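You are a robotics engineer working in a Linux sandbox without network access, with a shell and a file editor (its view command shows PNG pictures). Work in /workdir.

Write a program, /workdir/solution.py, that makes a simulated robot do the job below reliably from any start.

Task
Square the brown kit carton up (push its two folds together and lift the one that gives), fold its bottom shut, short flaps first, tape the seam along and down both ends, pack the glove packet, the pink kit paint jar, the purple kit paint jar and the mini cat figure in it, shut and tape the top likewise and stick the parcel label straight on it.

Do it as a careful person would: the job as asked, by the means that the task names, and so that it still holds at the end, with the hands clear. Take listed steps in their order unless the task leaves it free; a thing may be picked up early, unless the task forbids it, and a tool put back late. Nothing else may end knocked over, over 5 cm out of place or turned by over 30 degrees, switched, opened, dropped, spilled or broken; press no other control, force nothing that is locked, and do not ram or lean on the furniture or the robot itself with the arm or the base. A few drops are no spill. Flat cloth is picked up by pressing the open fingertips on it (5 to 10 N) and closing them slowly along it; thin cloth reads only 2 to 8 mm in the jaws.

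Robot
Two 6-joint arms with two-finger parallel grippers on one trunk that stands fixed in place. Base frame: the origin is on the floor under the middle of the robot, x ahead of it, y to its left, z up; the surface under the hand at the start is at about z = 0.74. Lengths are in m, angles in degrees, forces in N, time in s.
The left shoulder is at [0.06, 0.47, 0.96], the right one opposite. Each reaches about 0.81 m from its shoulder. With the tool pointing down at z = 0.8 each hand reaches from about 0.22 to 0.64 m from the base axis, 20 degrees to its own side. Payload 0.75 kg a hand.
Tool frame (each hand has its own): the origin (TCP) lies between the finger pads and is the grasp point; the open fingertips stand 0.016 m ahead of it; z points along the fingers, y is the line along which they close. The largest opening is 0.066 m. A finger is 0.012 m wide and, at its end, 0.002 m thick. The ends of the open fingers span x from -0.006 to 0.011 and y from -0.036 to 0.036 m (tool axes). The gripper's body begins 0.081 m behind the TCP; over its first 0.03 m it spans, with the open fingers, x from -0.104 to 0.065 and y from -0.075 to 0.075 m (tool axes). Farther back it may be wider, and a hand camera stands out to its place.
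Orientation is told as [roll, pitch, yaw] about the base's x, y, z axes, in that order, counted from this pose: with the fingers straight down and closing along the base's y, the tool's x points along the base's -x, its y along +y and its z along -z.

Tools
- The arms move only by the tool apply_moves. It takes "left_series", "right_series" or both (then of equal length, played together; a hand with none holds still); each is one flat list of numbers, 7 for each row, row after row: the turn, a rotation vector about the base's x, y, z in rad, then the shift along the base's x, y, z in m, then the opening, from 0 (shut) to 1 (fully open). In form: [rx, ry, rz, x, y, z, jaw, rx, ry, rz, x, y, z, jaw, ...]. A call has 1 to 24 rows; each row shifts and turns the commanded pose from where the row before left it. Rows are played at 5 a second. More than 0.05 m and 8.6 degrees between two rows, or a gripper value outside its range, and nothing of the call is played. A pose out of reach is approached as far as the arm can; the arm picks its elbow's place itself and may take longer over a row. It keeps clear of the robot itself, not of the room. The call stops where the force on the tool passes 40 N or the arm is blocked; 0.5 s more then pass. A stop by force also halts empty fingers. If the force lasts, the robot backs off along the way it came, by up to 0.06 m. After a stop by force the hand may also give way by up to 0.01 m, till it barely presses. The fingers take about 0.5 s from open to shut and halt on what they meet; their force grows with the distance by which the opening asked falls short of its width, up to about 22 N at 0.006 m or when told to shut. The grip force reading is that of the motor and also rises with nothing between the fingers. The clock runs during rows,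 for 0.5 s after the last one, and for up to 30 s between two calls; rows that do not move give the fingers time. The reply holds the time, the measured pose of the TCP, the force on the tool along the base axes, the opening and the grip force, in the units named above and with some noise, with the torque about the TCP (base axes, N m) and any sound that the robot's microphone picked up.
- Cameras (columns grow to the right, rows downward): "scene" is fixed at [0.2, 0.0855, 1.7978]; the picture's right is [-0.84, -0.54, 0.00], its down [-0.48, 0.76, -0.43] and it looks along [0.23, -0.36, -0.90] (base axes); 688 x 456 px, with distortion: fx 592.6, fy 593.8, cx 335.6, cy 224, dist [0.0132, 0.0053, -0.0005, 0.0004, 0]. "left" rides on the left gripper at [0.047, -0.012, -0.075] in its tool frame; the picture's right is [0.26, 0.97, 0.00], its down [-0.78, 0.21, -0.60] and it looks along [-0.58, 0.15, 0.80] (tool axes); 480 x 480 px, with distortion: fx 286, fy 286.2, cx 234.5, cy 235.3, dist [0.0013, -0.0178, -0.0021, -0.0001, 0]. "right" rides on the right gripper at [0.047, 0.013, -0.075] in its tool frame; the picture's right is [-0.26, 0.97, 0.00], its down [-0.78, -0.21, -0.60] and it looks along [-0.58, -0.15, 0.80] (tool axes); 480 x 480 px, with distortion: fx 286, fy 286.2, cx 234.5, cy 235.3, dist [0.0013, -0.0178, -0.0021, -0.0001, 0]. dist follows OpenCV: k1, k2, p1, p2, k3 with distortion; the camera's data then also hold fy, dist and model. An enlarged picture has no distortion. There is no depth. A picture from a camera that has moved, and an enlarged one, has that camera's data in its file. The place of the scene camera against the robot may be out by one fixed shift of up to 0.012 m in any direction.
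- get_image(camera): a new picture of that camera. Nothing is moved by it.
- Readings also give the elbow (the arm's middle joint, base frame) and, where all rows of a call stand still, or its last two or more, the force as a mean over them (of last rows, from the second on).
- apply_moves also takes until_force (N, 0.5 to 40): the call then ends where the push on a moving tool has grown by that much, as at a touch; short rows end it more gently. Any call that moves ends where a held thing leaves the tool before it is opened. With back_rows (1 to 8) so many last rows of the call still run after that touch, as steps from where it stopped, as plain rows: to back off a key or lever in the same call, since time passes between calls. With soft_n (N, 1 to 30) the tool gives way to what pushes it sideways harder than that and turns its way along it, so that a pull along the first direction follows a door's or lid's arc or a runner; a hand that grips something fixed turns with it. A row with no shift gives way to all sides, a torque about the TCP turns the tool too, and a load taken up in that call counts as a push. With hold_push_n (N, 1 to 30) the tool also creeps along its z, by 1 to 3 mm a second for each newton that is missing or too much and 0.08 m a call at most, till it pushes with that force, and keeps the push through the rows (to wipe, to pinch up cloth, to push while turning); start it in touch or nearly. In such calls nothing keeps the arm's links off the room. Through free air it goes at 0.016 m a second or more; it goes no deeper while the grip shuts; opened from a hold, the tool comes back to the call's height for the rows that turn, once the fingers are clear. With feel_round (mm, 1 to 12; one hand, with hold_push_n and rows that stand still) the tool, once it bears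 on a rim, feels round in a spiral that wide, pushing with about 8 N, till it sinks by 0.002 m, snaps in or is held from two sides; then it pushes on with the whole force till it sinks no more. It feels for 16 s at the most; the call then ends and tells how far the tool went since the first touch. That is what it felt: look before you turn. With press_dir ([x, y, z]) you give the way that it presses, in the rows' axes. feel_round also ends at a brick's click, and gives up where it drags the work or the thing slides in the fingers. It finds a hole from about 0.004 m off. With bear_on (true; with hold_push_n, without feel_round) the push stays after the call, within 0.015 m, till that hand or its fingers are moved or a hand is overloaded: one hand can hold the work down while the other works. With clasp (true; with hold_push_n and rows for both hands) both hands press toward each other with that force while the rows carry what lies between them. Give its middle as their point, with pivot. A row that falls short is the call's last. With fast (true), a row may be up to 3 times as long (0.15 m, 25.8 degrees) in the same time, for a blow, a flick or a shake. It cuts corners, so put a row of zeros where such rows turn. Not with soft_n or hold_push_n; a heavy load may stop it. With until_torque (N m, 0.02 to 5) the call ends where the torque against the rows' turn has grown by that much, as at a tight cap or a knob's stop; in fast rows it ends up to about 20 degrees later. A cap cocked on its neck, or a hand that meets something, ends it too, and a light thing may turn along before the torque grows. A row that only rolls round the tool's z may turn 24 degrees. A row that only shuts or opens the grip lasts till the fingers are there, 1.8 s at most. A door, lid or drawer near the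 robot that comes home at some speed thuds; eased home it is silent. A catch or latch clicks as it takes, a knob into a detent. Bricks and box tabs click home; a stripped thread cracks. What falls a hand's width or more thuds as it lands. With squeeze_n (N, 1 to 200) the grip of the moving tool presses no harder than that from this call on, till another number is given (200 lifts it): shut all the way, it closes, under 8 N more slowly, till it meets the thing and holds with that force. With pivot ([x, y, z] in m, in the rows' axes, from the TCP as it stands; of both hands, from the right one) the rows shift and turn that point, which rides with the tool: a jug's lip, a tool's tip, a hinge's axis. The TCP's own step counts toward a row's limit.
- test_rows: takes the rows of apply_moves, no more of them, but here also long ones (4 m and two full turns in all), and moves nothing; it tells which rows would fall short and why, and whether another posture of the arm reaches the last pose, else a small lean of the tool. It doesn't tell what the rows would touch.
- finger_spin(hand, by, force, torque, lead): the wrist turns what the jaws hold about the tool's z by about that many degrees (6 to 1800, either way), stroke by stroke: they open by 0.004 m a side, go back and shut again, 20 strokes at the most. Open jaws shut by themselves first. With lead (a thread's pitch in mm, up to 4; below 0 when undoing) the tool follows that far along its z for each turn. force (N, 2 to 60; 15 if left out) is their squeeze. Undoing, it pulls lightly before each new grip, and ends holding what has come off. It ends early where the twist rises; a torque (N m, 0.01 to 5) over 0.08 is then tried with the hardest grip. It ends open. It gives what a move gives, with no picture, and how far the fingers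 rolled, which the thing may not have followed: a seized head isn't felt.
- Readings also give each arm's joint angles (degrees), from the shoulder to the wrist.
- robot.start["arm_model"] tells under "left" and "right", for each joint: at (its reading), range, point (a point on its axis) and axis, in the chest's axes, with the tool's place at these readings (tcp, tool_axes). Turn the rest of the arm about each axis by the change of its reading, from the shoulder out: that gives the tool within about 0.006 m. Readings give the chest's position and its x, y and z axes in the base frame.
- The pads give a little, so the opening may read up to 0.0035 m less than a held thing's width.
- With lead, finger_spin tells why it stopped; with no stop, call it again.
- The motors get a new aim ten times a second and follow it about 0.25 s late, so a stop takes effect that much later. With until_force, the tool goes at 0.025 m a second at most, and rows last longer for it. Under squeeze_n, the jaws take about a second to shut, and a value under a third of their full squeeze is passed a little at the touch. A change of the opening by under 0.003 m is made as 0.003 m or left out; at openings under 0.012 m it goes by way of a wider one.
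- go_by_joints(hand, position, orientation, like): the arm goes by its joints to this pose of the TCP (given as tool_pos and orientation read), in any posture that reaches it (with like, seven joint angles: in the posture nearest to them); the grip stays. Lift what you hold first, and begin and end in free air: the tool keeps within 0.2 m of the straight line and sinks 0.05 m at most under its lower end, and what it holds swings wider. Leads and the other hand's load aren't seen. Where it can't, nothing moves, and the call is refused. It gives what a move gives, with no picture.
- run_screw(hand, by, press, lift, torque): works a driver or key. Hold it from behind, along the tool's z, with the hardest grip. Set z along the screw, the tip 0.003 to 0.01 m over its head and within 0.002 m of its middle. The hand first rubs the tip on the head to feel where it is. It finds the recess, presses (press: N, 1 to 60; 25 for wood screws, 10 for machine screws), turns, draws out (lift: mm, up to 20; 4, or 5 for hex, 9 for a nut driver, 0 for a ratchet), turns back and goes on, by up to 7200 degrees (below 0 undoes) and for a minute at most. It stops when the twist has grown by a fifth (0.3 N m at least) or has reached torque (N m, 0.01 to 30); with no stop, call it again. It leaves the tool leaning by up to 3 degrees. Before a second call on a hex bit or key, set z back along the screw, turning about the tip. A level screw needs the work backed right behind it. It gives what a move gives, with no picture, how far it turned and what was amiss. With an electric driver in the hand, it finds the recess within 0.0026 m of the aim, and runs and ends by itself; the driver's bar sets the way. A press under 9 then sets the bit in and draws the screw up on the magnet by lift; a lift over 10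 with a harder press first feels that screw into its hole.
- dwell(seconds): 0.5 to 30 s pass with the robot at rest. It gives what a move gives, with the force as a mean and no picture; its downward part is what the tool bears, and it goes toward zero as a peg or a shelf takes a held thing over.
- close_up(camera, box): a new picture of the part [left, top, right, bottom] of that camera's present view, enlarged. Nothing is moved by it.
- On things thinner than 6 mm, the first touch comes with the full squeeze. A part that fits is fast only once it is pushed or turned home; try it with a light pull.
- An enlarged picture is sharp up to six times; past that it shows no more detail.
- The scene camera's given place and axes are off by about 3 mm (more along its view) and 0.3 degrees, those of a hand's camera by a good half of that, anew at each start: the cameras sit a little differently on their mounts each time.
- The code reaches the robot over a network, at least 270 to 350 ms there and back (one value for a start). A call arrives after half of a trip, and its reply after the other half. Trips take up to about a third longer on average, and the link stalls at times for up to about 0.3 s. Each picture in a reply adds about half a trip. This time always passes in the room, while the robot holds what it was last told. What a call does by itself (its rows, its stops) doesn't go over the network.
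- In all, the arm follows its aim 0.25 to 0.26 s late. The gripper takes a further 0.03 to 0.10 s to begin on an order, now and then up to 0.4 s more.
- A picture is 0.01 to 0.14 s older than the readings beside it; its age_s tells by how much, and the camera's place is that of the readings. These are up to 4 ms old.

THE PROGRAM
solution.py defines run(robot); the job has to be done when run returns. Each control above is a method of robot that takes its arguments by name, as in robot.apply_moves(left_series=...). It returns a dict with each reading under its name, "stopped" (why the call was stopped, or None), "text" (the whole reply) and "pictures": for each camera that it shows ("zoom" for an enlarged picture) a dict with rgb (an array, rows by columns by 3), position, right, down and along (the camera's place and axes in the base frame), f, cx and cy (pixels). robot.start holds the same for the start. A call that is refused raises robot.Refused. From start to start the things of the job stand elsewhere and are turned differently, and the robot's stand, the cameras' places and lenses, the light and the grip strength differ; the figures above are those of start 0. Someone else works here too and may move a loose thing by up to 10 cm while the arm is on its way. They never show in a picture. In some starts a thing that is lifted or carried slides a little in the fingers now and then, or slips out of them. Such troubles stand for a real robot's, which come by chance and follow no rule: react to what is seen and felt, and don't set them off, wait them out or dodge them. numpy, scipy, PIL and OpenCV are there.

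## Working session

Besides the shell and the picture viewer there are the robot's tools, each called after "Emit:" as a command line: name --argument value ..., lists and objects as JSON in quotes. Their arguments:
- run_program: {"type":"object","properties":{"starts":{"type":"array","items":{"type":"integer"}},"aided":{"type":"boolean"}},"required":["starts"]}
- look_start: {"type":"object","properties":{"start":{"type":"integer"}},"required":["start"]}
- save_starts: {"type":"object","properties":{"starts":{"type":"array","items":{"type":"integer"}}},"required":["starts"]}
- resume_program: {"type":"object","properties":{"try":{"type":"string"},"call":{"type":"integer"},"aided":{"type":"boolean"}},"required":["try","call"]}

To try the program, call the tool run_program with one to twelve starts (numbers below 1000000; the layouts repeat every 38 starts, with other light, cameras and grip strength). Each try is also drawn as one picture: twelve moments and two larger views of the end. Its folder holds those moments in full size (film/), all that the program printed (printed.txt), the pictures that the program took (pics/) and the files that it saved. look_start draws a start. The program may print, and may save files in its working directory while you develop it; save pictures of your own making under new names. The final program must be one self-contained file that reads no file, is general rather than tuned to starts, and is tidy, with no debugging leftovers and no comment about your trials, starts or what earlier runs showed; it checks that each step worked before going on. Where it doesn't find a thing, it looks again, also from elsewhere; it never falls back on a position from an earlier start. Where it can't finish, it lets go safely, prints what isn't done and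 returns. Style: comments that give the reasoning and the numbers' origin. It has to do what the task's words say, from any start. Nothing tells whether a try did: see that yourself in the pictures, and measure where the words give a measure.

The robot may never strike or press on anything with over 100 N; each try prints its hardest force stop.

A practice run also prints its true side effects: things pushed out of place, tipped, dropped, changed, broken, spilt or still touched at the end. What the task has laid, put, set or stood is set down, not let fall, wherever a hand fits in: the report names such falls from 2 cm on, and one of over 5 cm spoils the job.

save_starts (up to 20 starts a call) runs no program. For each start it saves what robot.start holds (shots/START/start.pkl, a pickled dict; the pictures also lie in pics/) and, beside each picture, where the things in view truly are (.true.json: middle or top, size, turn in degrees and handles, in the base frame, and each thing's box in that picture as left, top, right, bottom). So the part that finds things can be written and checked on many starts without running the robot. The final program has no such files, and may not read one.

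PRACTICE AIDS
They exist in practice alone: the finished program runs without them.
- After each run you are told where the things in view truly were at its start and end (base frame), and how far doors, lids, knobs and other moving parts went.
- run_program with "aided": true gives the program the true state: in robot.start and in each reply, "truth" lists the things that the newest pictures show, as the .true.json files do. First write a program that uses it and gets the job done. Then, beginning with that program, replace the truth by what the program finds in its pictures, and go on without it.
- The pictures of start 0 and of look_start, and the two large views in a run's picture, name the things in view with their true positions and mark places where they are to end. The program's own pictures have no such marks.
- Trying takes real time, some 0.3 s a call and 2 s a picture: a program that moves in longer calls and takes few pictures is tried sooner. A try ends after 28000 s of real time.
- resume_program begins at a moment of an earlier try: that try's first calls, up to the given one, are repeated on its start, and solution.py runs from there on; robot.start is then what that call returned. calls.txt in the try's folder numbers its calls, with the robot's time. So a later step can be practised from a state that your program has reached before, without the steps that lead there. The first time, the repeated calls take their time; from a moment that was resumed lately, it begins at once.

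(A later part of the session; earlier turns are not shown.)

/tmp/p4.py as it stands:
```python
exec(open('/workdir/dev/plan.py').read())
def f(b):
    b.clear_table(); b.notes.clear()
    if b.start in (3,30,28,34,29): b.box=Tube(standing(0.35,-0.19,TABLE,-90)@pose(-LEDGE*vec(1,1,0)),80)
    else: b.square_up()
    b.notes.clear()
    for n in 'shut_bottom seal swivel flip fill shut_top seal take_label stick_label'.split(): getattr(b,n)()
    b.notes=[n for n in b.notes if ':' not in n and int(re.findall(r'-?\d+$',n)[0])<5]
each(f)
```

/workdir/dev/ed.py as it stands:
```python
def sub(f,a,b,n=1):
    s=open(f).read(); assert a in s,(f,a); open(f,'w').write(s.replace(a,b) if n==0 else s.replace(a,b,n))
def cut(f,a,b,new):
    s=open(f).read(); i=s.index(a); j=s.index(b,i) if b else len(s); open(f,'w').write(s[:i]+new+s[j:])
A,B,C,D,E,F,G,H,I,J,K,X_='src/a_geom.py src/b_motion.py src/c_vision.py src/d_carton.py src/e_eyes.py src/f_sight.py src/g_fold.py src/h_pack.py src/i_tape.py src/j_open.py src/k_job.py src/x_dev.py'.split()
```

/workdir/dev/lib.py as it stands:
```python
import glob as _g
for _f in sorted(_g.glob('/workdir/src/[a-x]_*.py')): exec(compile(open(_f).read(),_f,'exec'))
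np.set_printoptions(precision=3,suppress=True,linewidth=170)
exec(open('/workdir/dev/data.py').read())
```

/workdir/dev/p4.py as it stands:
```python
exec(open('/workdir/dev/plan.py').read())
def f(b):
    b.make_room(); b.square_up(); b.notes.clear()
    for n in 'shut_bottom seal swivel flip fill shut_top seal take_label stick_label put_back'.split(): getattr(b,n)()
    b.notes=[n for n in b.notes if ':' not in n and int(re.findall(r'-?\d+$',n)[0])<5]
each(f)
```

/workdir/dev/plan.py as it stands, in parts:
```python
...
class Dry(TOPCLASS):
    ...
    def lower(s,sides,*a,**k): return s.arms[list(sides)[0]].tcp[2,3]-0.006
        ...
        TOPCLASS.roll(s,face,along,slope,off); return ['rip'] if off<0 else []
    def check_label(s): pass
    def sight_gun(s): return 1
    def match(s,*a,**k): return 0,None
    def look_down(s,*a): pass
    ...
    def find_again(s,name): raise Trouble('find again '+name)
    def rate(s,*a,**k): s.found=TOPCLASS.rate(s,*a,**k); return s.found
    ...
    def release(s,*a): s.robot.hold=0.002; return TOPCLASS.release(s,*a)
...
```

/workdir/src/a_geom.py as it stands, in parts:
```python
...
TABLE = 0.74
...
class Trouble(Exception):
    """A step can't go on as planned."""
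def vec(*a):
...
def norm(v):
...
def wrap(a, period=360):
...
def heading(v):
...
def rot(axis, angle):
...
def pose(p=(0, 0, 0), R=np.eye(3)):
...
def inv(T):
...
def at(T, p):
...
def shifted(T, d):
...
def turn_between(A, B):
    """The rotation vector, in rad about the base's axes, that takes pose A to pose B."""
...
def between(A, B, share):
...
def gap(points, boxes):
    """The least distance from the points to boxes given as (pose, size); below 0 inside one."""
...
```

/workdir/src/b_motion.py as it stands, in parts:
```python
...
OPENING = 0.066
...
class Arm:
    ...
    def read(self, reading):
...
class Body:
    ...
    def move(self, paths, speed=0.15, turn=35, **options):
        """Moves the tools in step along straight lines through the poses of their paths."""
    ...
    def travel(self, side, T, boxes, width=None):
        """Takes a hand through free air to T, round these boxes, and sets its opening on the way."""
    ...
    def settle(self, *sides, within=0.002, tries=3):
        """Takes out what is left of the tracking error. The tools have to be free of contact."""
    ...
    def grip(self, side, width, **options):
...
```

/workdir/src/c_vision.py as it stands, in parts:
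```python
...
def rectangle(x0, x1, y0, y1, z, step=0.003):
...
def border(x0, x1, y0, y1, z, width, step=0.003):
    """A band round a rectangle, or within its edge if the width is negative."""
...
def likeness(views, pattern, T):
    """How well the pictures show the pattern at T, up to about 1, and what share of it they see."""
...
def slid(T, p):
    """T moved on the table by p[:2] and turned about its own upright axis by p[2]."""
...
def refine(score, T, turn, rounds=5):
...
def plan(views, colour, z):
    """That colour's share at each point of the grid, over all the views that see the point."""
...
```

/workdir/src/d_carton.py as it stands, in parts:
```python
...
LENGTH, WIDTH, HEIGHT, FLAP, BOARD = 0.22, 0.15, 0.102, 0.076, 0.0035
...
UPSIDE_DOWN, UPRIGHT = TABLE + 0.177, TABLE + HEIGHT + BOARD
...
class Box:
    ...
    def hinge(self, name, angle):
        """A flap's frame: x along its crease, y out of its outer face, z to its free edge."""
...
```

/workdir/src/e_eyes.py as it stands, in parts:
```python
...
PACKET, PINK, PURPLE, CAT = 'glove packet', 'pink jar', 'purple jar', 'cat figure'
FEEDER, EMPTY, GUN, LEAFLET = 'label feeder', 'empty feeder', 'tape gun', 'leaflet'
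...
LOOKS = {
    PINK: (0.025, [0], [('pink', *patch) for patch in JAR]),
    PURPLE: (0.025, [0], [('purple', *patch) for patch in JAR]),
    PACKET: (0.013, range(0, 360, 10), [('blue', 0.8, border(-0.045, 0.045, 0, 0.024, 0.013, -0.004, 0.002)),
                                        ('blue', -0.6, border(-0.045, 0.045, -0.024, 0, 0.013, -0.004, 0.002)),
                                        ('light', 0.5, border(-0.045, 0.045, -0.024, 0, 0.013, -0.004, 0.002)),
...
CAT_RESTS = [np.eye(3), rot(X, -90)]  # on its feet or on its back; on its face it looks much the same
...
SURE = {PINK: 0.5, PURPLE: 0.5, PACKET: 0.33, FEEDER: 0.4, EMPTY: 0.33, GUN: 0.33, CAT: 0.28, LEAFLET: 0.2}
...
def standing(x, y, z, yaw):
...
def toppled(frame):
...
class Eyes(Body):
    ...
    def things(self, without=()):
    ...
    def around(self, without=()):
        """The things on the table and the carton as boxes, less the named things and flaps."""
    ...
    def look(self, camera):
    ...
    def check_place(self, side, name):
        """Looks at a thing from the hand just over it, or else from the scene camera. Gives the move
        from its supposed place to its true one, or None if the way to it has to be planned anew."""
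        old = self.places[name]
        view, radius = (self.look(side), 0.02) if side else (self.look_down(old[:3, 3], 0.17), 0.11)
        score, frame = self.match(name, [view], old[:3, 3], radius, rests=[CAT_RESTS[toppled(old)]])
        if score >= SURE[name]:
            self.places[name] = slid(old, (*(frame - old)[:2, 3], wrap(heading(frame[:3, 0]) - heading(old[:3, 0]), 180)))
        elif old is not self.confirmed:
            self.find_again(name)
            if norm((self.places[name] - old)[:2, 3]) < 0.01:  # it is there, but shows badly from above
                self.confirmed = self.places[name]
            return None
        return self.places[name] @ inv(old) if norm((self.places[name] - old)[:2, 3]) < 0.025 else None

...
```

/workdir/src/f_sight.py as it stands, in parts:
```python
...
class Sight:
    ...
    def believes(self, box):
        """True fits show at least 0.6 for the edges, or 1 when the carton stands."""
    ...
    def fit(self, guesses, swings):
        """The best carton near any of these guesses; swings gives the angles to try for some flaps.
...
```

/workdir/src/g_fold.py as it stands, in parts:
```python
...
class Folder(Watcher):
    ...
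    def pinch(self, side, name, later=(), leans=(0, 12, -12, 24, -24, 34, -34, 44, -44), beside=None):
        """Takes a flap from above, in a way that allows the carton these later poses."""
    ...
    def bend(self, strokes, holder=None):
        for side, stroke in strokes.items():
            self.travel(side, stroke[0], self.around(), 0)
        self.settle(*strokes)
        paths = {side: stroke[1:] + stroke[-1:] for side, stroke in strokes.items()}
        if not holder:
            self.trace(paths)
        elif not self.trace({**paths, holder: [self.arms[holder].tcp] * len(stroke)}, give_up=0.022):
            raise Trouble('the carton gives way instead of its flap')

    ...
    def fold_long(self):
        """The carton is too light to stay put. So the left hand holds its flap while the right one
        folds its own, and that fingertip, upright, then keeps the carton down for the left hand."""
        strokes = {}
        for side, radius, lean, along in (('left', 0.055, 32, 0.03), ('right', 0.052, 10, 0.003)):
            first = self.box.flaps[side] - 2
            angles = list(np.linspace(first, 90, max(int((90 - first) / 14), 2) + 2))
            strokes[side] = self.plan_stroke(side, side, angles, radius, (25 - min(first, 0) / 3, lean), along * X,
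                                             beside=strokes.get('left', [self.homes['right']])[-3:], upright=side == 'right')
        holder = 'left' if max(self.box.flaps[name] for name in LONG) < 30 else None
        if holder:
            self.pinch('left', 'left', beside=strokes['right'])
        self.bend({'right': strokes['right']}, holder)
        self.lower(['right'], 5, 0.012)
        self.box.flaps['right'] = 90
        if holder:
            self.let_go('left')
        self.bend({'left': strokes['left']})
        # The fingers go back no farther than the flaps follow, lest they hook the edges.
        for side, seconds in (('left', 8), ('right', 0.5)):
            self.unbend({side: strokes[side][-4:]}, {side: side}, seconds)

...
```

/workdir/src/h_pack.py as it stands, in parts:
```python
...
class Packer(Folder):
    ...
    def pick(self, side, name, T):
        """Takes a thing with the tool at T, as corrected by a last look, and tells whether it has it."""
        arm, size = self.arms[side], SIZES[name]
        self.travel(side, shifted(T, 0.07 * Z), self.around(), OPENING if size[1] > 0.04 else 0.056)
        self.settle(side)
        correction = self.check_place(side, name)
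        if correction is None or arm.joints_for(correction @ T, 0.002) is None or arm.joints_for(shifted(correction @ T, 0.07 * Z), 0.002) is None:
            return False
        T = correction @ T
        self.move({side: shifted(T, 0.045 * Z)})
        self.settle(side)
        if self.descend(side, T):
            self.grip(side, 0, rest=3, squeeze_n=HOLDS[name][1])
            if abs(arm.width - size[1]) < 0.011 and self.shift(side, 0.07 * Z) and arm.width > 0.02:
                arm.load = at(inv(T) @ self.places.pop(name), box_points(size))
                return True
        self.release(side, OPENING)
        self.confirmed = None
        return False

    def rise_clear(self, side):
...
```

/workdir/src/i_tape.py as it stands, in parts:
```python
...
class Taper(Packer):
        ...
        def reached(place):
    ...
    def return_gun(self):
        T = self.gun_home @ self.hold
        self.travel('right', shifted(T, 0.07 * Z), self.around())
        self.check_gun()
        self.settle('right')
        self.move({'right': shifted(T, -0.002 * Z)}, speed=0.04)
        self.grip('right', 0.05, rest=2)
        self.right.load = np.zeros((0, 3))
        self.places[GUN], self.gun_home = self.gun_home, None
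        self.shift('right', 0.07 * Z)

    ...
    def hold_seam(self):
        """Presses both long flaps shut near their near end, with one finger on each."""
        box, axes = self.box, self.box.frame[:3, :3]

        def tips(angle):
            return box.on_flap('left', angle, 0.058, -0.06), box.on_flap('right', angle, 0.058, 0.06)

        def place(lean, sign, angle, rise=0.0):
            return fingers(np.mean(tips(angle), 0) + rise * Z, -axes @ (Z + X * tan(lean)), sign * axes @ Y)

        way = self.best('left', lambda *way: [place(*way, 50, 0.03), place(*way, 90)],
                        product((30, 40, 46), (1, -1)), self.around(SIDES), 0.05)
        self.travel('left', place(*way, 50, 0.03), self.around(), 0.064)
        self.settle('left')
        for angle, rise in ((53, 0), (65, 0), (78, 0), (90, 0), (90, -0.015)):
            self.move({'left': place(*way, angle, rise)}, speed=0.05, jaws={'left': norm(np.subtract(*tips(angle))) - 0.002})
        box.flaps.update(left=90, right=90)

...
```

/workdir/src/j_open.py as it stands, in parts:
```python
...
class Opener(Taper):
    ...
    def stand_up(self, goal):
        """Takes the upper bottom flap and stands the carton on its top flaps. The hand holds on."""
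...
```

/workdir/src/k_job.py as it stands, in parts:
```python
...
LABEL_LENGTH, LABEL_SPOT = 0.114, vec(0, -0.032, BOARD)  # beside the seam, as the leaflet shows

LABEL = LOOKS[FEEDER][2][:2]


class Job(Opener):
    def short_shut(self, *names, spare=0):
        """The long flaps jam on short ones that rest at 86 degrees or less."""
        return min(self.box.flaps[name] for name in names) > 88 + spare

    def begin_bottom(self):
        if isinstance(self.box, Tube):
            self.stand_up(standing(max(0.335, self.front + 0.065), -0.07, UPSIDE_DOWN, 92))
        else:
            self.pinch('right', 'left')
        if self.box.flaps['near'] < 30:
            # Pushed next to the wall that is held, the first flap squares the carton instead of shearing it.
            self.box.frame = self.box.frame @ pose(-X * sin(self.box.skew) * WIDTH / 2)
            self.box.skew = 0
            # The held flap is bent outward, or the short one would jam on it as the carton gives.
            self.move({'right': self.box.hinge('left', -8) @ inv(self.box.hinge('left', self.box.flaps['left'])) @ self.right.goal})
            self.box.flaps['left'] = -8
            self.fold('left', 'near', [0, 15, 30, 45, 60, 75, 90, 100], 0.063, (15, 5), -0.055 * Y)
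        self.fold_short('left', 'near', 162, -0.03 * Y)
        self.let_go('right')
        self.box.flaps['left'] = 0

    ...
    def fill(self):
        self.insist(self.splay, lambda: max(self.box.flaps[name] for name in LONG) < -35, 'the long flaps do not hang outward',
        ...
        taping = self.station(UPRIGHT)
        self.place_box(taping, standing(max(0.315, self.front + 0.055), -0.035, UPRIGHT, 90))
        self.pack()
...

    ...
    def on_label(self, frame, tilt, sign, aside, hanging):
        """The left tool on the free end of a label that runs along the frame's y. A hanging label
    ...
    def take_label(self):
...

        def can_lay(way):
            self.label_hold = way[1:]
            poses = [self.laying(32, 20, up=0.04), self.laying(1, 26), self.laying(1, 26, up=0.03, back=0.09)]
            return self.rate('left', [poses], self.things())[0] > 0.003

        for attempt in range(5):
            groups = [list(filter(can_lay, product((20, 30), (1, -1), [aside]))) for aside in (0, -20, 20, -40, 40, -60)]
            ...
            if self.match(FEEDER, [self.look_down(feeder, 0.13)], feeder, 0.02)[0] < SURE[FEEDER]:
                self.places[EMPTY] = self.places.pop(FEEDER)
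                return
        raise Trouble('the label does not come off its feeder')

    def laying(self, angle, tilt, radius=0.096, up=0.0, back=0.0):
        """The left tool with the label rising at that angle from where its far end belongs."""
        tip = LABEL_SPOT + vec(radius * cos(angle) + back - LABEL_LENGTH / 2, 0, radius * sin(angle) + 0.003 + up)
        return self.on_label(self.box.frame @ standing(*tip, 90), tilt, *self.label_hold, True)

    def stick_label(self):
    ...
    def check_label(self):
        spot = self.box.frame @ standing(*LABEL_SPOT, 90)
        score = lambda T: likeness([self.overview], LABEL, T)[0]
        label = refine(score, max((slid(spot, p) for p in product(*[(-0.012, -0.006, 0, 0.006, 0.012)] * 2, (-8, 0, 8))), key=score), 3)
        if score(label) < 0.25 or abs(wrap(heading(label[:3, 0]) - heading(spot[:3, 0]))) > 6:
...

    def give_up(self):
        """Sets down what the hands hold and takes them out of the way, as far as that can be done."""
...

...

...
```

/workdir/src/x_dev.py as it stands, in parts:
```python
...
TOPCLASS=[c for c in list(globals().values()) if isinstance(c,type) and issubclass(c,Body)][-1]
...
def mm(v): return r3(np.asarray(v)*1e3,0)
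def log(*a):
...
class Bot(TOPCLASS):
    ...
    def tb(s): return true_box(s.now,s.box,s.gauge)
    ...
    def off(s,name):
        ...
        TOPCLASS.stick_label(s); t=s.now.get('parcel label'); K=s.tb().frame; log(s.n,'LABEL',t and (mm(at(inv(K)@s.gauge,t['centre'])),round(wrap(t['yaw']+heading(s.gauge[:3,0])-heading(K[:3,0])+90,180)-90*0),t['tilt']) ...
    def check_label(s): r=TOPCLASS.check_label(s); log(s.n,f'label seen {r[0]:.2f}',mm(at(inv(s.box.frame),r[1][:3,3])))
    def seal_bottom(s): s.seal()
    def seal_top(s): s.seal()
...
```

```bash
cd /workdir; cat > /tmp/e.py <<'E'
exec(open('dev/ed.py').read())
cut(E,"        view, radius = (self.look(side), 0.02)","        if score >= SURE[name]:","""        view = self.look(side) if side else self.look_down(old[:3, 3], 0.17)
        # Someone may have moved it by 10 cm. One picture doesn't do to find the cat that far off.
        score, frame = max((self.match(name, [view], old[:3, 3], radius, rests=[CAT_RESTS[toppled(old)]])
                            for radius in (0.02, 0.11)[:2 - (name == CAT)]), key=lambda match: match[0])
""")
sub(H,"""        self.release(side, OPENING)
        self.confirmed = None
        return False
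""","""        self.release(side, OPENING)
        self.find_again(name)
        return False
""")
sub(G,"give_up=0.022","give_up=0.03")
sub(G,"""            self.pinch('left', 'left', beside=strokes['right'])
""","""            self.pinch('left', 'left', beside=strokes['right'])
            # A flap that hangs outward is pushed upward at first, which tips the carton unless
            # the crease of the other one bears against that.
            angle = self.box.flaps['left']
            braced = self.box.hinge('left', angle + 30) @ inv(self.box.hinge('left', angle)) @ self.left.goal
            if angle < -35 and self.rate('left', [[self.left.goal, braced]], self.things(), beside=strokes['right'])[0] > 0.003:
                self.move({'left': [between(self.left.goal, braced, 1)]}, speed=0.05, turn=20)
""")
sub(G,"""            braced = self.box.hinge('left', angle + 30) @ inv(self.box.hinge('left', angle)) @ self.left.goal
            if angle < -35 and self.rate('left', [[self.left.goal, braced]], self.things(), beside=strokes['right'])[0] > 0.003:
                self.move({'left': [between(self.left.goal, braced, 1)]}, speed=0.05, turn=20)
""","""            brace = [self.box.hinge('left', angle + more) @ inv(self.box.hinge('left', angle)) @ self.left.goal for more in (0, 10, 20, 30)]
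            if angle < -35 and self.rate('left', [brace], self.things(), beside=strokes['right'])[0] > 0.003:
                self.move({'left': brace}, speed=0.05, turn=20)
""")
sub(I,"""        self.move({'right': shifted(T, -0.002 * Z)}, speed=0.04)
        self.grip('right', 0.05, rest=2)
""","""        self.move({'right': shifted(T, 0.012 * Z)}, speed=0.05)
        self.lower(['right'], 3, 0.012)
        self.grip('right', 0.05, rest=2)
""")
# places by room
sub(K,"""    def begin_bottom(self):
        if isinstance(self.box, Tube):
            self.stand_up(standing(max(0.335, self.front + 0.065), -0.07, UPSIDE_DOWN, 92))
""","""    def roomy_place(self, x, y, z, yaw):
        \"\"\"The place for the carton nearest to this one that keeps 15 mm from the things on the table.\"\"\"
        foot = border(-LENGTH / 2, LENGTH / 2, -WIDTH / 2, WIDTH / 2, TABLE + 0.03 - z, BOARD, 0.008)
        places = [standing(x - nearer, y - aside, z, yaw) for aside in np.arange(0, 0.051, 0.01) for nearer in (0, 0.012)]
        return max(places, key=lambda K: min(gap(at(K, foot), self.things()), 0.015))

    def begin_bottom(self):
        if isinstance(self.box, Tube):
            self.stand_up(self.roomy_place(max(0.335, self.front + 0.065), -0.07, UPSIDE_DOWN, 92))
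""")
sub(K,"standing(max(0.315, self.front + 0.055), -0.035, UPRIGHT, 90))","self.roomy_place(max(0.315, self.front + 0.055), -0.035, UPRIGHT, 90))")
# label
sub(K,"""LABEL = LOOKS[FEEDER][2][:2]
""","""LABEL = LOOKS[FEEDER][2][:2]
HANGING = pose(LABEL_SPOT + vec(-0.008, 0, 0.072), rot(Y, -35) @ rot(Z, 90))  # the label as it is held over its spot
""")
cut(K,"        def can_lay(way):","        for attempt in range(5):","""        def can_lay(way):  # also if the label should turn in the fingers
            self.label_hold = way[1:]
            return all(self.can_lay(pose(R=rot(Z, turn))) for turn in (-5, 5, 0))

""")
sub(K,"""            self.label_hold = way[1:]
            self.travel('left', self.laying(32, 20, up=0.04), self.around())
""","""            self.label_hold = way[1:]
            self.left.load = at(inv(self.laying(32, 20, up=0.04)) @ self.box.frame @ HANGING, rectangle(-0.04, 0.04, -0.06, 0.06, 0, 0.012))
            self.travel('left', self.laying(32, 20, up=0.04), self.around())
""")
sub(K,"""                self.places[EMPTY] = self.places.pop(FEEDER)
                return
""","""                self.places[EMPTY] = self.places.pop(FEEDER)
                return
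            self.left.load = np.zeros((0, 3))
""")
sub(K,"""        return self.on_label(self.box.frame @ standing(*tip, 90), tilt, *self.label_hold, True)
""","""        return self.on_label(self.box.frame @ self.label_fix @ standing(*tip, 90), tilt, *self.label_hold, True)

    def can_lay(self, fix):
        \"\"\"Adopts this correction of the hand's poses over the carton, and tells whether they are reached.\"\"\"
        self.label_fix = fix
        poses = [self.laying(32, 20, up=0.04), self.laying(1, 26), self.laying(1, 26, up=0.03, back=0.09)]
        return self.rate('left', [poses], self.things())[0] > 0.002

    def find_label(self, view, near):
        score = lambda T: likeness([view], LABEL, T)[0]
        offsets = product(*[np.arange(-0.024, 0.025, 0.006)] * 2, range(-20, 21, 5))
        label = refine(score, max((slid(near, p) for p in offsets), key=score), 3)
        return score(label), label

    def aim_label(self):
        \"\"\"The label may have turned in the fingers, and the carton may have been moved.\"\"\"
        for _ in range(3):
            self.settle('left')
            view, frame, fix = self.look_down(self.box.frame[:3, 3], 0.22), self.box.frame, self.label_fix
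            score, label = self.find_label(view, frame @ HANGING)
            sight = self.sight(view)
            box = sight.fit([self.box], {})
            if sight.believes(box) and sight.score(box) > sight.score(self.box) + 0.3:
                self.box = box
            if score > 0.35:  # its place along the carton hardly matters, and depends on how it hangs
                miss = inv(HANGING) @ inv(frame) @ label
                label = frame @ HANGING @ pose(miss[:3, 3] * X, miss[:3, :3])
                wanted = HANGING @ inv(label) @ frame @ fix
                any(self.can_lay(between(fix, wanted, share)) for share in (1, 0.6, 0.3, 0))
            T = self.laying(32, 20, up=0.04)
            if norm((T - self.left.goal)[:3, 3]) < 0.003 and norm(turn_between(T, self.left.goal)) < 0.025:
                return
            self.travel('left', T, self.around())
""")
sub(K,"""        self.settle('left')
        self.move({'left': [self.laying(*step)""","""        self.aim_label()
        self.settle('left')
        self.left.load = np.zeros((0, 3))
        self.move({'left': [self.laying(*step)""")
cut(K,"        score = lambda T: likeness([self.overview], LABEL, T)[0]\n        label = refine(score, max((slid(spot","    def give_up","""        score, label = self.find_label(self.overview, spot)
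        if score < 0.25 or abs(wrap(heading(label[:3, 0]) - heading(spot[:3, 0]))) > 6:
            raise Trouble('the label is not seen to lie straight on the carton')

""")
sub(K,"""class Job(Opener):
""","""class Job(Opener):
    label_hold, label_fix = None, np.eye(4)

""")
sub(X_,"""    def check_label(s): r=TOPCLASS.check_label(s); log(s.n,f'label seen {r[0]:.2f}',mm(at(inv(s.box.frame),r[1][:3,3])))
""","""    def find_label(s,v,near):
        r=TOPCLASS.find_label(s,v,near); t=s.now.get('parcel label'); K=s.box.frame
        log(s.n,f'label seen {r[0]:.2f}',mm(at(inv(K),r[1][:3,3])),round(wrap(heading((inv(K)@r[1])[:3,0])+90,180),1),'true',t and (mm(at(inv(K)@s.gauge,t['centre'])),round(wrap(t['yaw']+heading(s.gauge[:3,0])-heading(K[:3,0])+90,180)),t['tilt']),s.label_hold,'box',s.tb() and mm(at(inv(K),s.tb().frame[:3,3]))); return r
""")
sub('dev/plan.py',"    def check_label(s): pass\n","    def check_label(s): pass\n    def aim_label(s): s.notes.append(f'L:{s.label_hold}')\n")
sub('dev/p4.py',"if ':' not in n and int(re.findall(r'-?\\d+$',n)[0])<5]","if n[:2]=='L:' or ':' not in n and int(re.findall(r'-?\\d+$',n)[0])<5]")
E
python3 /tmp/e.py; OMP_NUM_THREADS=1 timeout 570 python3 dev/p4.py 29 30 31 3 9 11 12 13 14 15 18 20 21 24 32 34 35 37 6 2>&1 | sed 's/.*TROUBLE/TROUBLE/;s/\[[0-9]* calls.*//'
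```

```text
TROUBLE the glove packet cannot be put in in fill>pack 
TROUBLE the left hand has no room in shut_bottom>insist>insist>begin_bottom>fold_short>fold>plan_stroke>best>best 
31 L:(-1, -20)  
3 L:(-1, -20)  
9 L:(-1, -20)  
11 L:(1, -20)  
12 L:(1, -20)  
13 L:(1, -20)  
14 L:(1, -20)  
15 L:(-1, -20)  
18 L:(1, -20)  
20 L:(1, -20)  
21 L:(1, -20)  
24 L:(1, -20)  
32 L:(1, -20)  
34 L:(1, -20)  
35 L:(1, -20)  
37 L:(1, -20)  
6 L:(-1, -20)  
```

```bash
cd /workdir && ls src dev exp | head -100 && wc -l src/*.py
```

```text
dev:
boxshots.pkl
cal1.py
cal35.pkl
data.py
db.pkl
db.py
design.py
dry.py
ed.py
fit1.py
fit2.py
hm.py
l1.py
last.sh
layouts.py
lib.py
logs.sh
mk.py
mont.py
mv.sh
p4.py
p8.py
p9.py
plan.py
rect.py
rel.py
s1.py
s2.py
s3.py
s4.py
s5.py
v1.py
v2.py
v3.py
v4.py
v5.py

exp:
e1.py
e10.py
e11.py
e12.py
e13.py
e14.py
e15.py
e16.py
e17.py
e18.py
e19.py
e2.py
e20.py
e21.py
e22.py
e23.py
e24.py
e25.py
e26.py
e27.py
e28.py
e29.py
e3.py
e30.py
e31.py
e32.py
e33.py
e34.py
e35.py
e36.py
e37.py
e38.py
e39.py
e4.py
e40.py
e41.py
e42.py
e43.py
e44.py
e5.py
e6.py
e7.py
e8.py
e9.py
f1.py
f2.py
f3.py
f4.py
f5.py
f6.py
f7.py
f8.py
f9.py
g1.py
g2.py
g3.py
g4.py

src:
a_geom.py
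b_motion.py
   279 src/a_geom.py
   293 src/b_motion.py
   281 src/c_vision.py
    88 src/d_carton.py
   289 src/e_eyes.py
   127 src/f_sight.py
   238 src/g_fold.py
   162 src/h_pack.py
   219 src/i_tape.py
   242 src/j_open.py
   287 src/k_job.py
   180 src/x_dev.py
  2685 total
```

```bash
cd /workdir && cat src/j_open.py
```

```text
# ---------------------------------------------------------------- squaring the carton up
# Pushed from both folds the flat carton only tilts, so its lower layer is held down. The long flap
# below juts out 3.5 mm beyond the short one above, and the left fingertip presses on that ledge.
# The right hand pushes the other fold toward the first and lifts it. The creases spring back by
# over 50 degrees, so it goes on to where they end, at 135 degrees.

LEDGE = vec(0.12, -FLAT_HALF + 0.0015, BOARD)
SWING = (8, 16, 25, 35, 46, 58, 72, 86, 100, 112, 122, 130, 138)
FLAT_POINTS = np.vstack([border(0, FLAT_LENGTH, -FLAT_HALF, FLAT_HALF, 0.01, -0.001, 0.012), rectangle(0, FLAT_LENGTH, -0.1, 0.1, 0.01, 0.06)])
FLAT_MIDDLE = vec(FLAT_LENGTH / 2, 0, 0)
FLAT_SPOTS = {'left': vec(0.02, -0.105, 0.008), 'right': vec(0.2, 0, FLAT_TOP)}
# The space that the flaps sweep, from 65 mm up and less the 8 mm that a hand is asked to keep.
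SWEPT = pose((0.13, 0, 0.115)), (0.48, 2 * FLAT_HALF - 0.016, 0.1)
# The hand goes 25 mm lower than it is checked at, so the arms' platform is taken that much higher.
PLATFORM = shifted(FURNITURE[1][0], 0.025 * Z), FURNITURE[1][1]


class Opener(Taper):
    feeder_was = gun_was = None

    def on_ledge(self, frame, lean, aside, sign, out=0.0, rise=0.0):
        """The left tool, leaning away from the upper layer, with its leading corner on the ledge."""
        way = rot(Z, -aside)
        corner = LEDGE + vec(0, -out, rise) + way @ vec(0.005 * np.sign(aside), 0.002 * cos(lean), 0.002 * sin(lean))
        return frame @ fingers(corner, way @ Y * sin(lean) - Z * cos(lean), sign * Z)

    def under_wall(self, tube, lean, aside, sign, angle, radius=0.125, along=-0.07, rise=0.0):
        """The open right tool with its lower fingertip under the wall at the fold that gives. It is
        nearly in line with the ledge, so that its push doesn't turn the carton."""
        z = tube.frame[:3, :3] @ rot(Z, aside) @ (-X * sin(lean) - Z * cos(lean))
        T = fingers(tube.on_wall(angle, radius, along) + rise * Z, z, sign * Z)
        return shifted(T, sign * T[:3, 1] * (OPENING / 2 + 0.002))

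    def plan_opening(self, tube):
        """The room left by the best way for both hands, and the ways."""
        boxes, frame = self.things(), tube.frame
        pins = list(product((44, 40), (20, 0, 30, 40), (1, -1)))
        paths = [[self.on_ledge(frame, *way, out, 0.016) for out in (0, 0.024)] for way in pins]
        room, pin = self.rate('left', paths, boxes + [(frame @ SWEPT[0], SWEPT[1]), PLATFORM], enough=0.015)
        lifts = list(product((44, 36), (0, 15, -15), (1, -1)))
        paths = [[self.under_wall(tube, *way, angle) for angle in (138, 90, 45)] + [self.under_wall(tube, *way, 0, 0.172, -0.1, 0.02)]
                 for way in lifts]
        more, lift = self.rate('right', paths, boxes + [PLATFORM], OPENING, enough=0.015) if room > 0 else (-1, None)
        # Close to its shoulder the right arm is too stiff to feel for the table.
        more = min(more, (norm((at(frame, (FLAT_LENGTH + 0.025, -0.1, 0)) - SHOULDER['right'])[:2]) - 0.2) / 3)
        return (min(room, more), pins[pin], lifts[lift]) if more > 0 else (-1, None, None)

    def swing_room(self, frame):
        """The room for the carton to swing over, and for the right fingertip on the table."""
        swept = np.vstack([FLAT_POINTS] + [np.linspace((-k, -FLAT_HALF, k), (-k, FLAT_HALF, k), 14) for k in (0.04, 0.075, 0.11)])
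        return min(gap(at(frame, swept), self.things()) + 0.002, at(frame, (FLAT_LENGTH + 0.022, -0.1, 0))[0] - self.front)

    def opening_room(self, frame):
        return min(self.plan_opening(Tube(frame))[0], self.swing_room(frame), 0.012)

    def opening_place(self):
        """The place with the most room for all that, and among equals the one with the least turn."""
        def worth(room, enough):  # the last 5 mm count most
            return min(room - enough, 0) + 6 * min(room - 0.005, 0)

        places, now = [], heading(self.box.frame[:3, 0])
        for x, y, yaw in product(np.arange(0.29, 0.385, 0.008), np.arange(-0.19, -0.07, 0.015), (now, *range(-115, -69, 6))):
            frame = standing(x, y, TABLE, yaw) @ pose(-LEDGE * vec(1, 1, 0))
            effort = 1e-4 * abs(yaw - now) + 0.002 * (yaw != now) + 0.04 * abs(y + 0.12)
            places.append((worth(self.swing_room(frame), 0.025) - effort, frame))
        best = (-0.15, self.box.frame)
        for score, frame in sorted(places, key=lambda place: -place[0]):
            if score > best[0]:
                best = max(best, (score + 2 * worth(self.plan_opening(Tube(frame))[0], 0.015), frame), key=lambda place: place[0])
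        return best[1]

    def plan_room(self):
        """How far the feeder has to go to the left and the gun to the right for the carton to open."""
        places, best = self.places, (-2, None)
        for effort, (feeder, gun) in enumerate(((0, 0), (0.035, 0), (0, 0.1), (0.035, 0.1), (0.07, 0), (0.1, 0), (0.1, 0.1))):
            if best[0] < 0.007 - 0.0005 * effort:
                self.places = {LEAFLET: places[LEAFLET], FEEDER: places[FEEDER] @ pose(-feeder * X), GUN: shifted(places[GUN], -gun * Y)}
                best = max(best, (min(self.opening_room(self.opening_place()), 0.007) - 0.0005 * effort, (feeder, gun)))
        self.places = places
        return best[1]

    def push_feeder(self, goal, within):
        """Pushes the feeder along its x till it is level with the goal. The open fingers meet it
        at two points, 4 cm over the table, so that it neither turns nor tips."""
        name = FEEDER if FEEDER in self.places else EMPTY
        for _ in range(4):
            frame = self.places[name]
            far = at(inv(frame), goal[:3, 3])[0]
            if abs(far) < within:
                return
            side, way = 'right' if far < 0 else 'left', np.sign(far) * X

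            def path(lean, aside, sign):
                z = rot(Z, aside) @ way * sin(lean) - Z * cos(lean)
                T = fingers(vec(0, 0.0265, -0.035) - way * (SIZES[name][0] / 2 + 0.004), z, sign * np.cross(z, way))
                return [frame @ shifted(T, along * way + rise * Z) for along, rise in ((-0.025, 0.06), (-0.025, 0), (abs(far), 0))]

            options = product((25, 35, 45), (0, 25, -25, 50, -50), (1, -1))
            above, first, last = path(*self.best(side, path, options, self.around([name]), OPENING))
            self.travel(side, above, self.around(), OPENING)
            if self.check_place(None, name) is not None:
                self.settle(side)
                self.move({side: first}, speed=0.08)
                # The stretched arm yields by 35 mm under the 5 N that it takes.
                self.trace({side: [between(first, last, min(k / 8, 1)) for k in range(1, 12)]}, 0.045, 0.03)
                self.places[name] = frame @ pose(way * ((self.arms[side].tcp - first)[:3, 3] @ frame[:3, :3] @ way - 0.025))
                self.move({side: [between(first, last, 0.2), between(above, last, 0.2)]}, speed=0.06)
            self.go_home(side)
            self.check_place(None, name)
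        raise Trouble('the label feeder cannot be pushed aside')

    def make_room(self):
        feeder, gun = self.plan_room()
        start = self.places[FEEDER]
        swept = start @ pose(-feeder / 2 * X) @ MIDDLES[FEEDER], np.add(SIZES[FEEDER], feeder * X)
        self.clear_table([swept] if feeder else [])
        if feeder:
            self.feeder_was = start
            self.push_feeder(start @ pose(-feeder * X), 0.01)
        if gun:
            self.park_gun()

    def park_gun(self):
        if self.gun_was is None and self.places[GUN][1, 3] > -0.58:
            self.gun_was = self.places[GUN]
            self.move_gun(shifted(self.gun_was, -0.1 * Y))

    def put_back(self):
        """What was moved aside has to end within 5 cm of its place. The feeder stops a little
        short, which leaves the carton room."""
        if self.feeder_was is not None:
            self.push_feeder(self.feeder_was @ pose(-0.012 * X), 0.028)
        if self.gun_was is not None:
            self.move_gun(self.gun_was)

    def bring_flat(self, goal):
        """One hand can only shift the flat carton. It is turned by both, at a place where the
        left one reaches it."""
        start, things = self.box.frame, self.things()
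        unturned = shifted(start, at(goal, FLAT_MIDDLE) - at(start, FLAT_MIDDLE))

        def merit(turning):
            stations = [start, *turning, goal]
            points = np.vstack([at(between(A, B, k / 5), FLAT_POINTS) for A, B in zip(stations, stations[1:]) for k in range(1, 6)])
            reach = max(norm((at(K, FLAT_SPOTS['left']) - SHOULDER['left'])[:2]) for K in turning)
            room = min(gap(points, things), points[:, 0].min() - self.front + 0.08, 0.02)  # it may overhang a little
            room = min(room, min(at(K, spot)[0] for K in turning for spot in FLAT_SPOTS.values()) - 0.225)  # the arms' platform
            way = sum(norm((B - A)[:3, 3]) + 0.2 * (A is not B) for A, B in zip(stations, stations[1:]))
            return room - 3 * max(reach - LEFT_REACH - 0.005, 0) - 0.01 * way

        def pull(goal):
            self.slide({'right': FLAT_SPOTS['right']}, goal, rise)

        rise, self.box.angle = WIDTH * sin(self.box.angle - 2), 2  # the fingers press it flat again
        if abs(wrap(heading(goal[:3, 0]) - heading(start[:3, 0]))) < 1:
            return pull(goal)
        offsets = [vec(x, y, 0) for x, y in product(np.arange(-0.15, 0.151, 0.025), repeat=2)]
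        first, second = max(((A, B) for offset in offsets for A in (start, shifted(unturned, offset))
                             for B in (goal, shifted(goal, offset))), key=merit)
        if first is not start:
            return pull(first)
        self.slide(FLAT_SPOTS, second, rise)

    def feel_table(self, side, T, width):
        """By how much higher than at T the fingertip meets the table; it ends 8 mm above it."""
        self.travel(side, shifted(T, 0.035 * Z), self.around(), width)
        self.move({side: shifted(T, 0.006 * Z)})
        self.settle(side)
        error = self.lower([side], 4, 0.035) - T[2, 3]
        self.move({side: shifted(T, (error + 0.008) * Z)})
        return error

    def pin_ledge(self, way, height):
        """Comes in at that height over the lower flap till the upper one stops it, and presses down
        there. Gives how far over the ledge the fingertip then stands: it is 3.5 mm lower on the
        table and 7.5 mm higher on the upper flap."""
        frame = self.box.frame
        error = self.feel_table('left', self.on_ledge(frame, *way, 0.024, -BOARD), 0)
        place = lambda out, rise: self.on_ledge(frame, *way, out, rise + error)
        self.trace({'left': [place(out, height) for out in (0.02, 0.017, 0.014, 0.011, 0.008, 0.005, 0.001, -0.004, -0.008)]}, 0.012)
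        self.shift('left', -Z * (height + 0.017), speed=0.03)
        _, pushed, miss = (self.left.tcp - place(0, 0))[:3, 3] @ frame[:3, :3]
        self.box.frame = frame @ pose(max(pushed - 0.003, 0) * Y)
        # It takes about 8 N to keep the carton from sliding away from the other hand.
        self.shift('left', -Z * np.clip(0.021 - self.left.lag[2], 0, 0.012), speed=0.03)
        return miss

    def lift_fold(self, way, error):
        """The fingertip doesn't fit under the fold at first and only takes it by its edge, from
        which it would slip later on. So it lifts twice, the second time from farther beneath."""
        place = lambda angle, radius, along, rise=0.0: self.under_wall(self.box, *way, angle, radius, along, rise + error)
        self.trace({'right': [place(0, radius, -0.1, 0.003) for radius in (0.172, 0.167, 0.162)]}, 0.012)
        extra = (self.right.goal - place(0, 0.162, -0.1, 0.003))[:3, 3]
        path = [place(0, 0.142, -0.1, 0.003)] + [place(angle, 0.139, -0.1) for angle in (4, 10, 20, 32, 45)]
        if not self.move({'right': [shifted(T, extra) for T in path]}, speed=0.04, rest=12):
            return
        self.move({'right': [place(angle, 0.15, -0.1) for angle in (32, 20, 8)] + [place(6, 0.16, -0.07)]}, speed=0.06)
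        self.trace({'right': [place(angle, 0.125, -0.07) for angle in SWING]}, most=0.008)
        self.call('dwell', seconds=4)
        self.box.angle = 88
        self.move({'right': [place(angle, 0.125, -0.07) for angle in (122, 105, 88, 72, 60)]}, speed=0.07)

    def square_up(self):
        height, goal, slides = 0.0025, None, 0

        def step():
            nonlocal height, goal, slides
            room = self.opening_room(self.box.frame)
            if room < 0.012:
                goal = self.opening_place() if goal is None else goal
                # The longer it takes to get the carton there, the less room will do.
                if room < max(self.opening_room(goal) - 0.002 - 0.001 * slides, 0.001):
                    slides += 1
                    return self.bring_flat(goal)
            _, pin, lift = self.plan_opening(self.box)
            error = self.feel_table('right', self.under_wall(self.box, *lift, 0, 0.175, -0.1), OPENING)
            miss = self.pin_ledge(pin, height)
            if -0.002 < miss < 0.003:
                self.lift_fold(lift, error)
            else:
                height = np.clip(height - 0.0015 * np.sign(miss), -0.001, 0.006)
            self.back_off('right')
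            self.back_off('left', by=0.06)

        self.insist(step, lambda: self.box.angle > 70, 'the carton does not open', 18)

    def stand_up(self, goal):
        """Takes the upper bottom flap and stands the carton on its top flaps. The hand holds on."""
        tube, self.box = self.box, self.box.as_box()
        centre = pose(-HEIGHT / 2 * Z)
        raised = [pose((*K[:2, 3], 0.93), K[:3, :3]) for K in (self.box.frame @ centre, goal @ centre)]
        stations = [between(*raised, k / 4) @ inv(centre) for k in range(5)] + [shifted(goal, 0.012 * Z)]
        try:
            self.pinch('right', 'left', stations, (-24, -30))
        except Trouble:
            self.box = tube
            raise
        self.drag(['right'], stations)
        self.lower(['right'])
        self.box.frame = shifted(goal, self.right.lag * (1, 1, 0))
```

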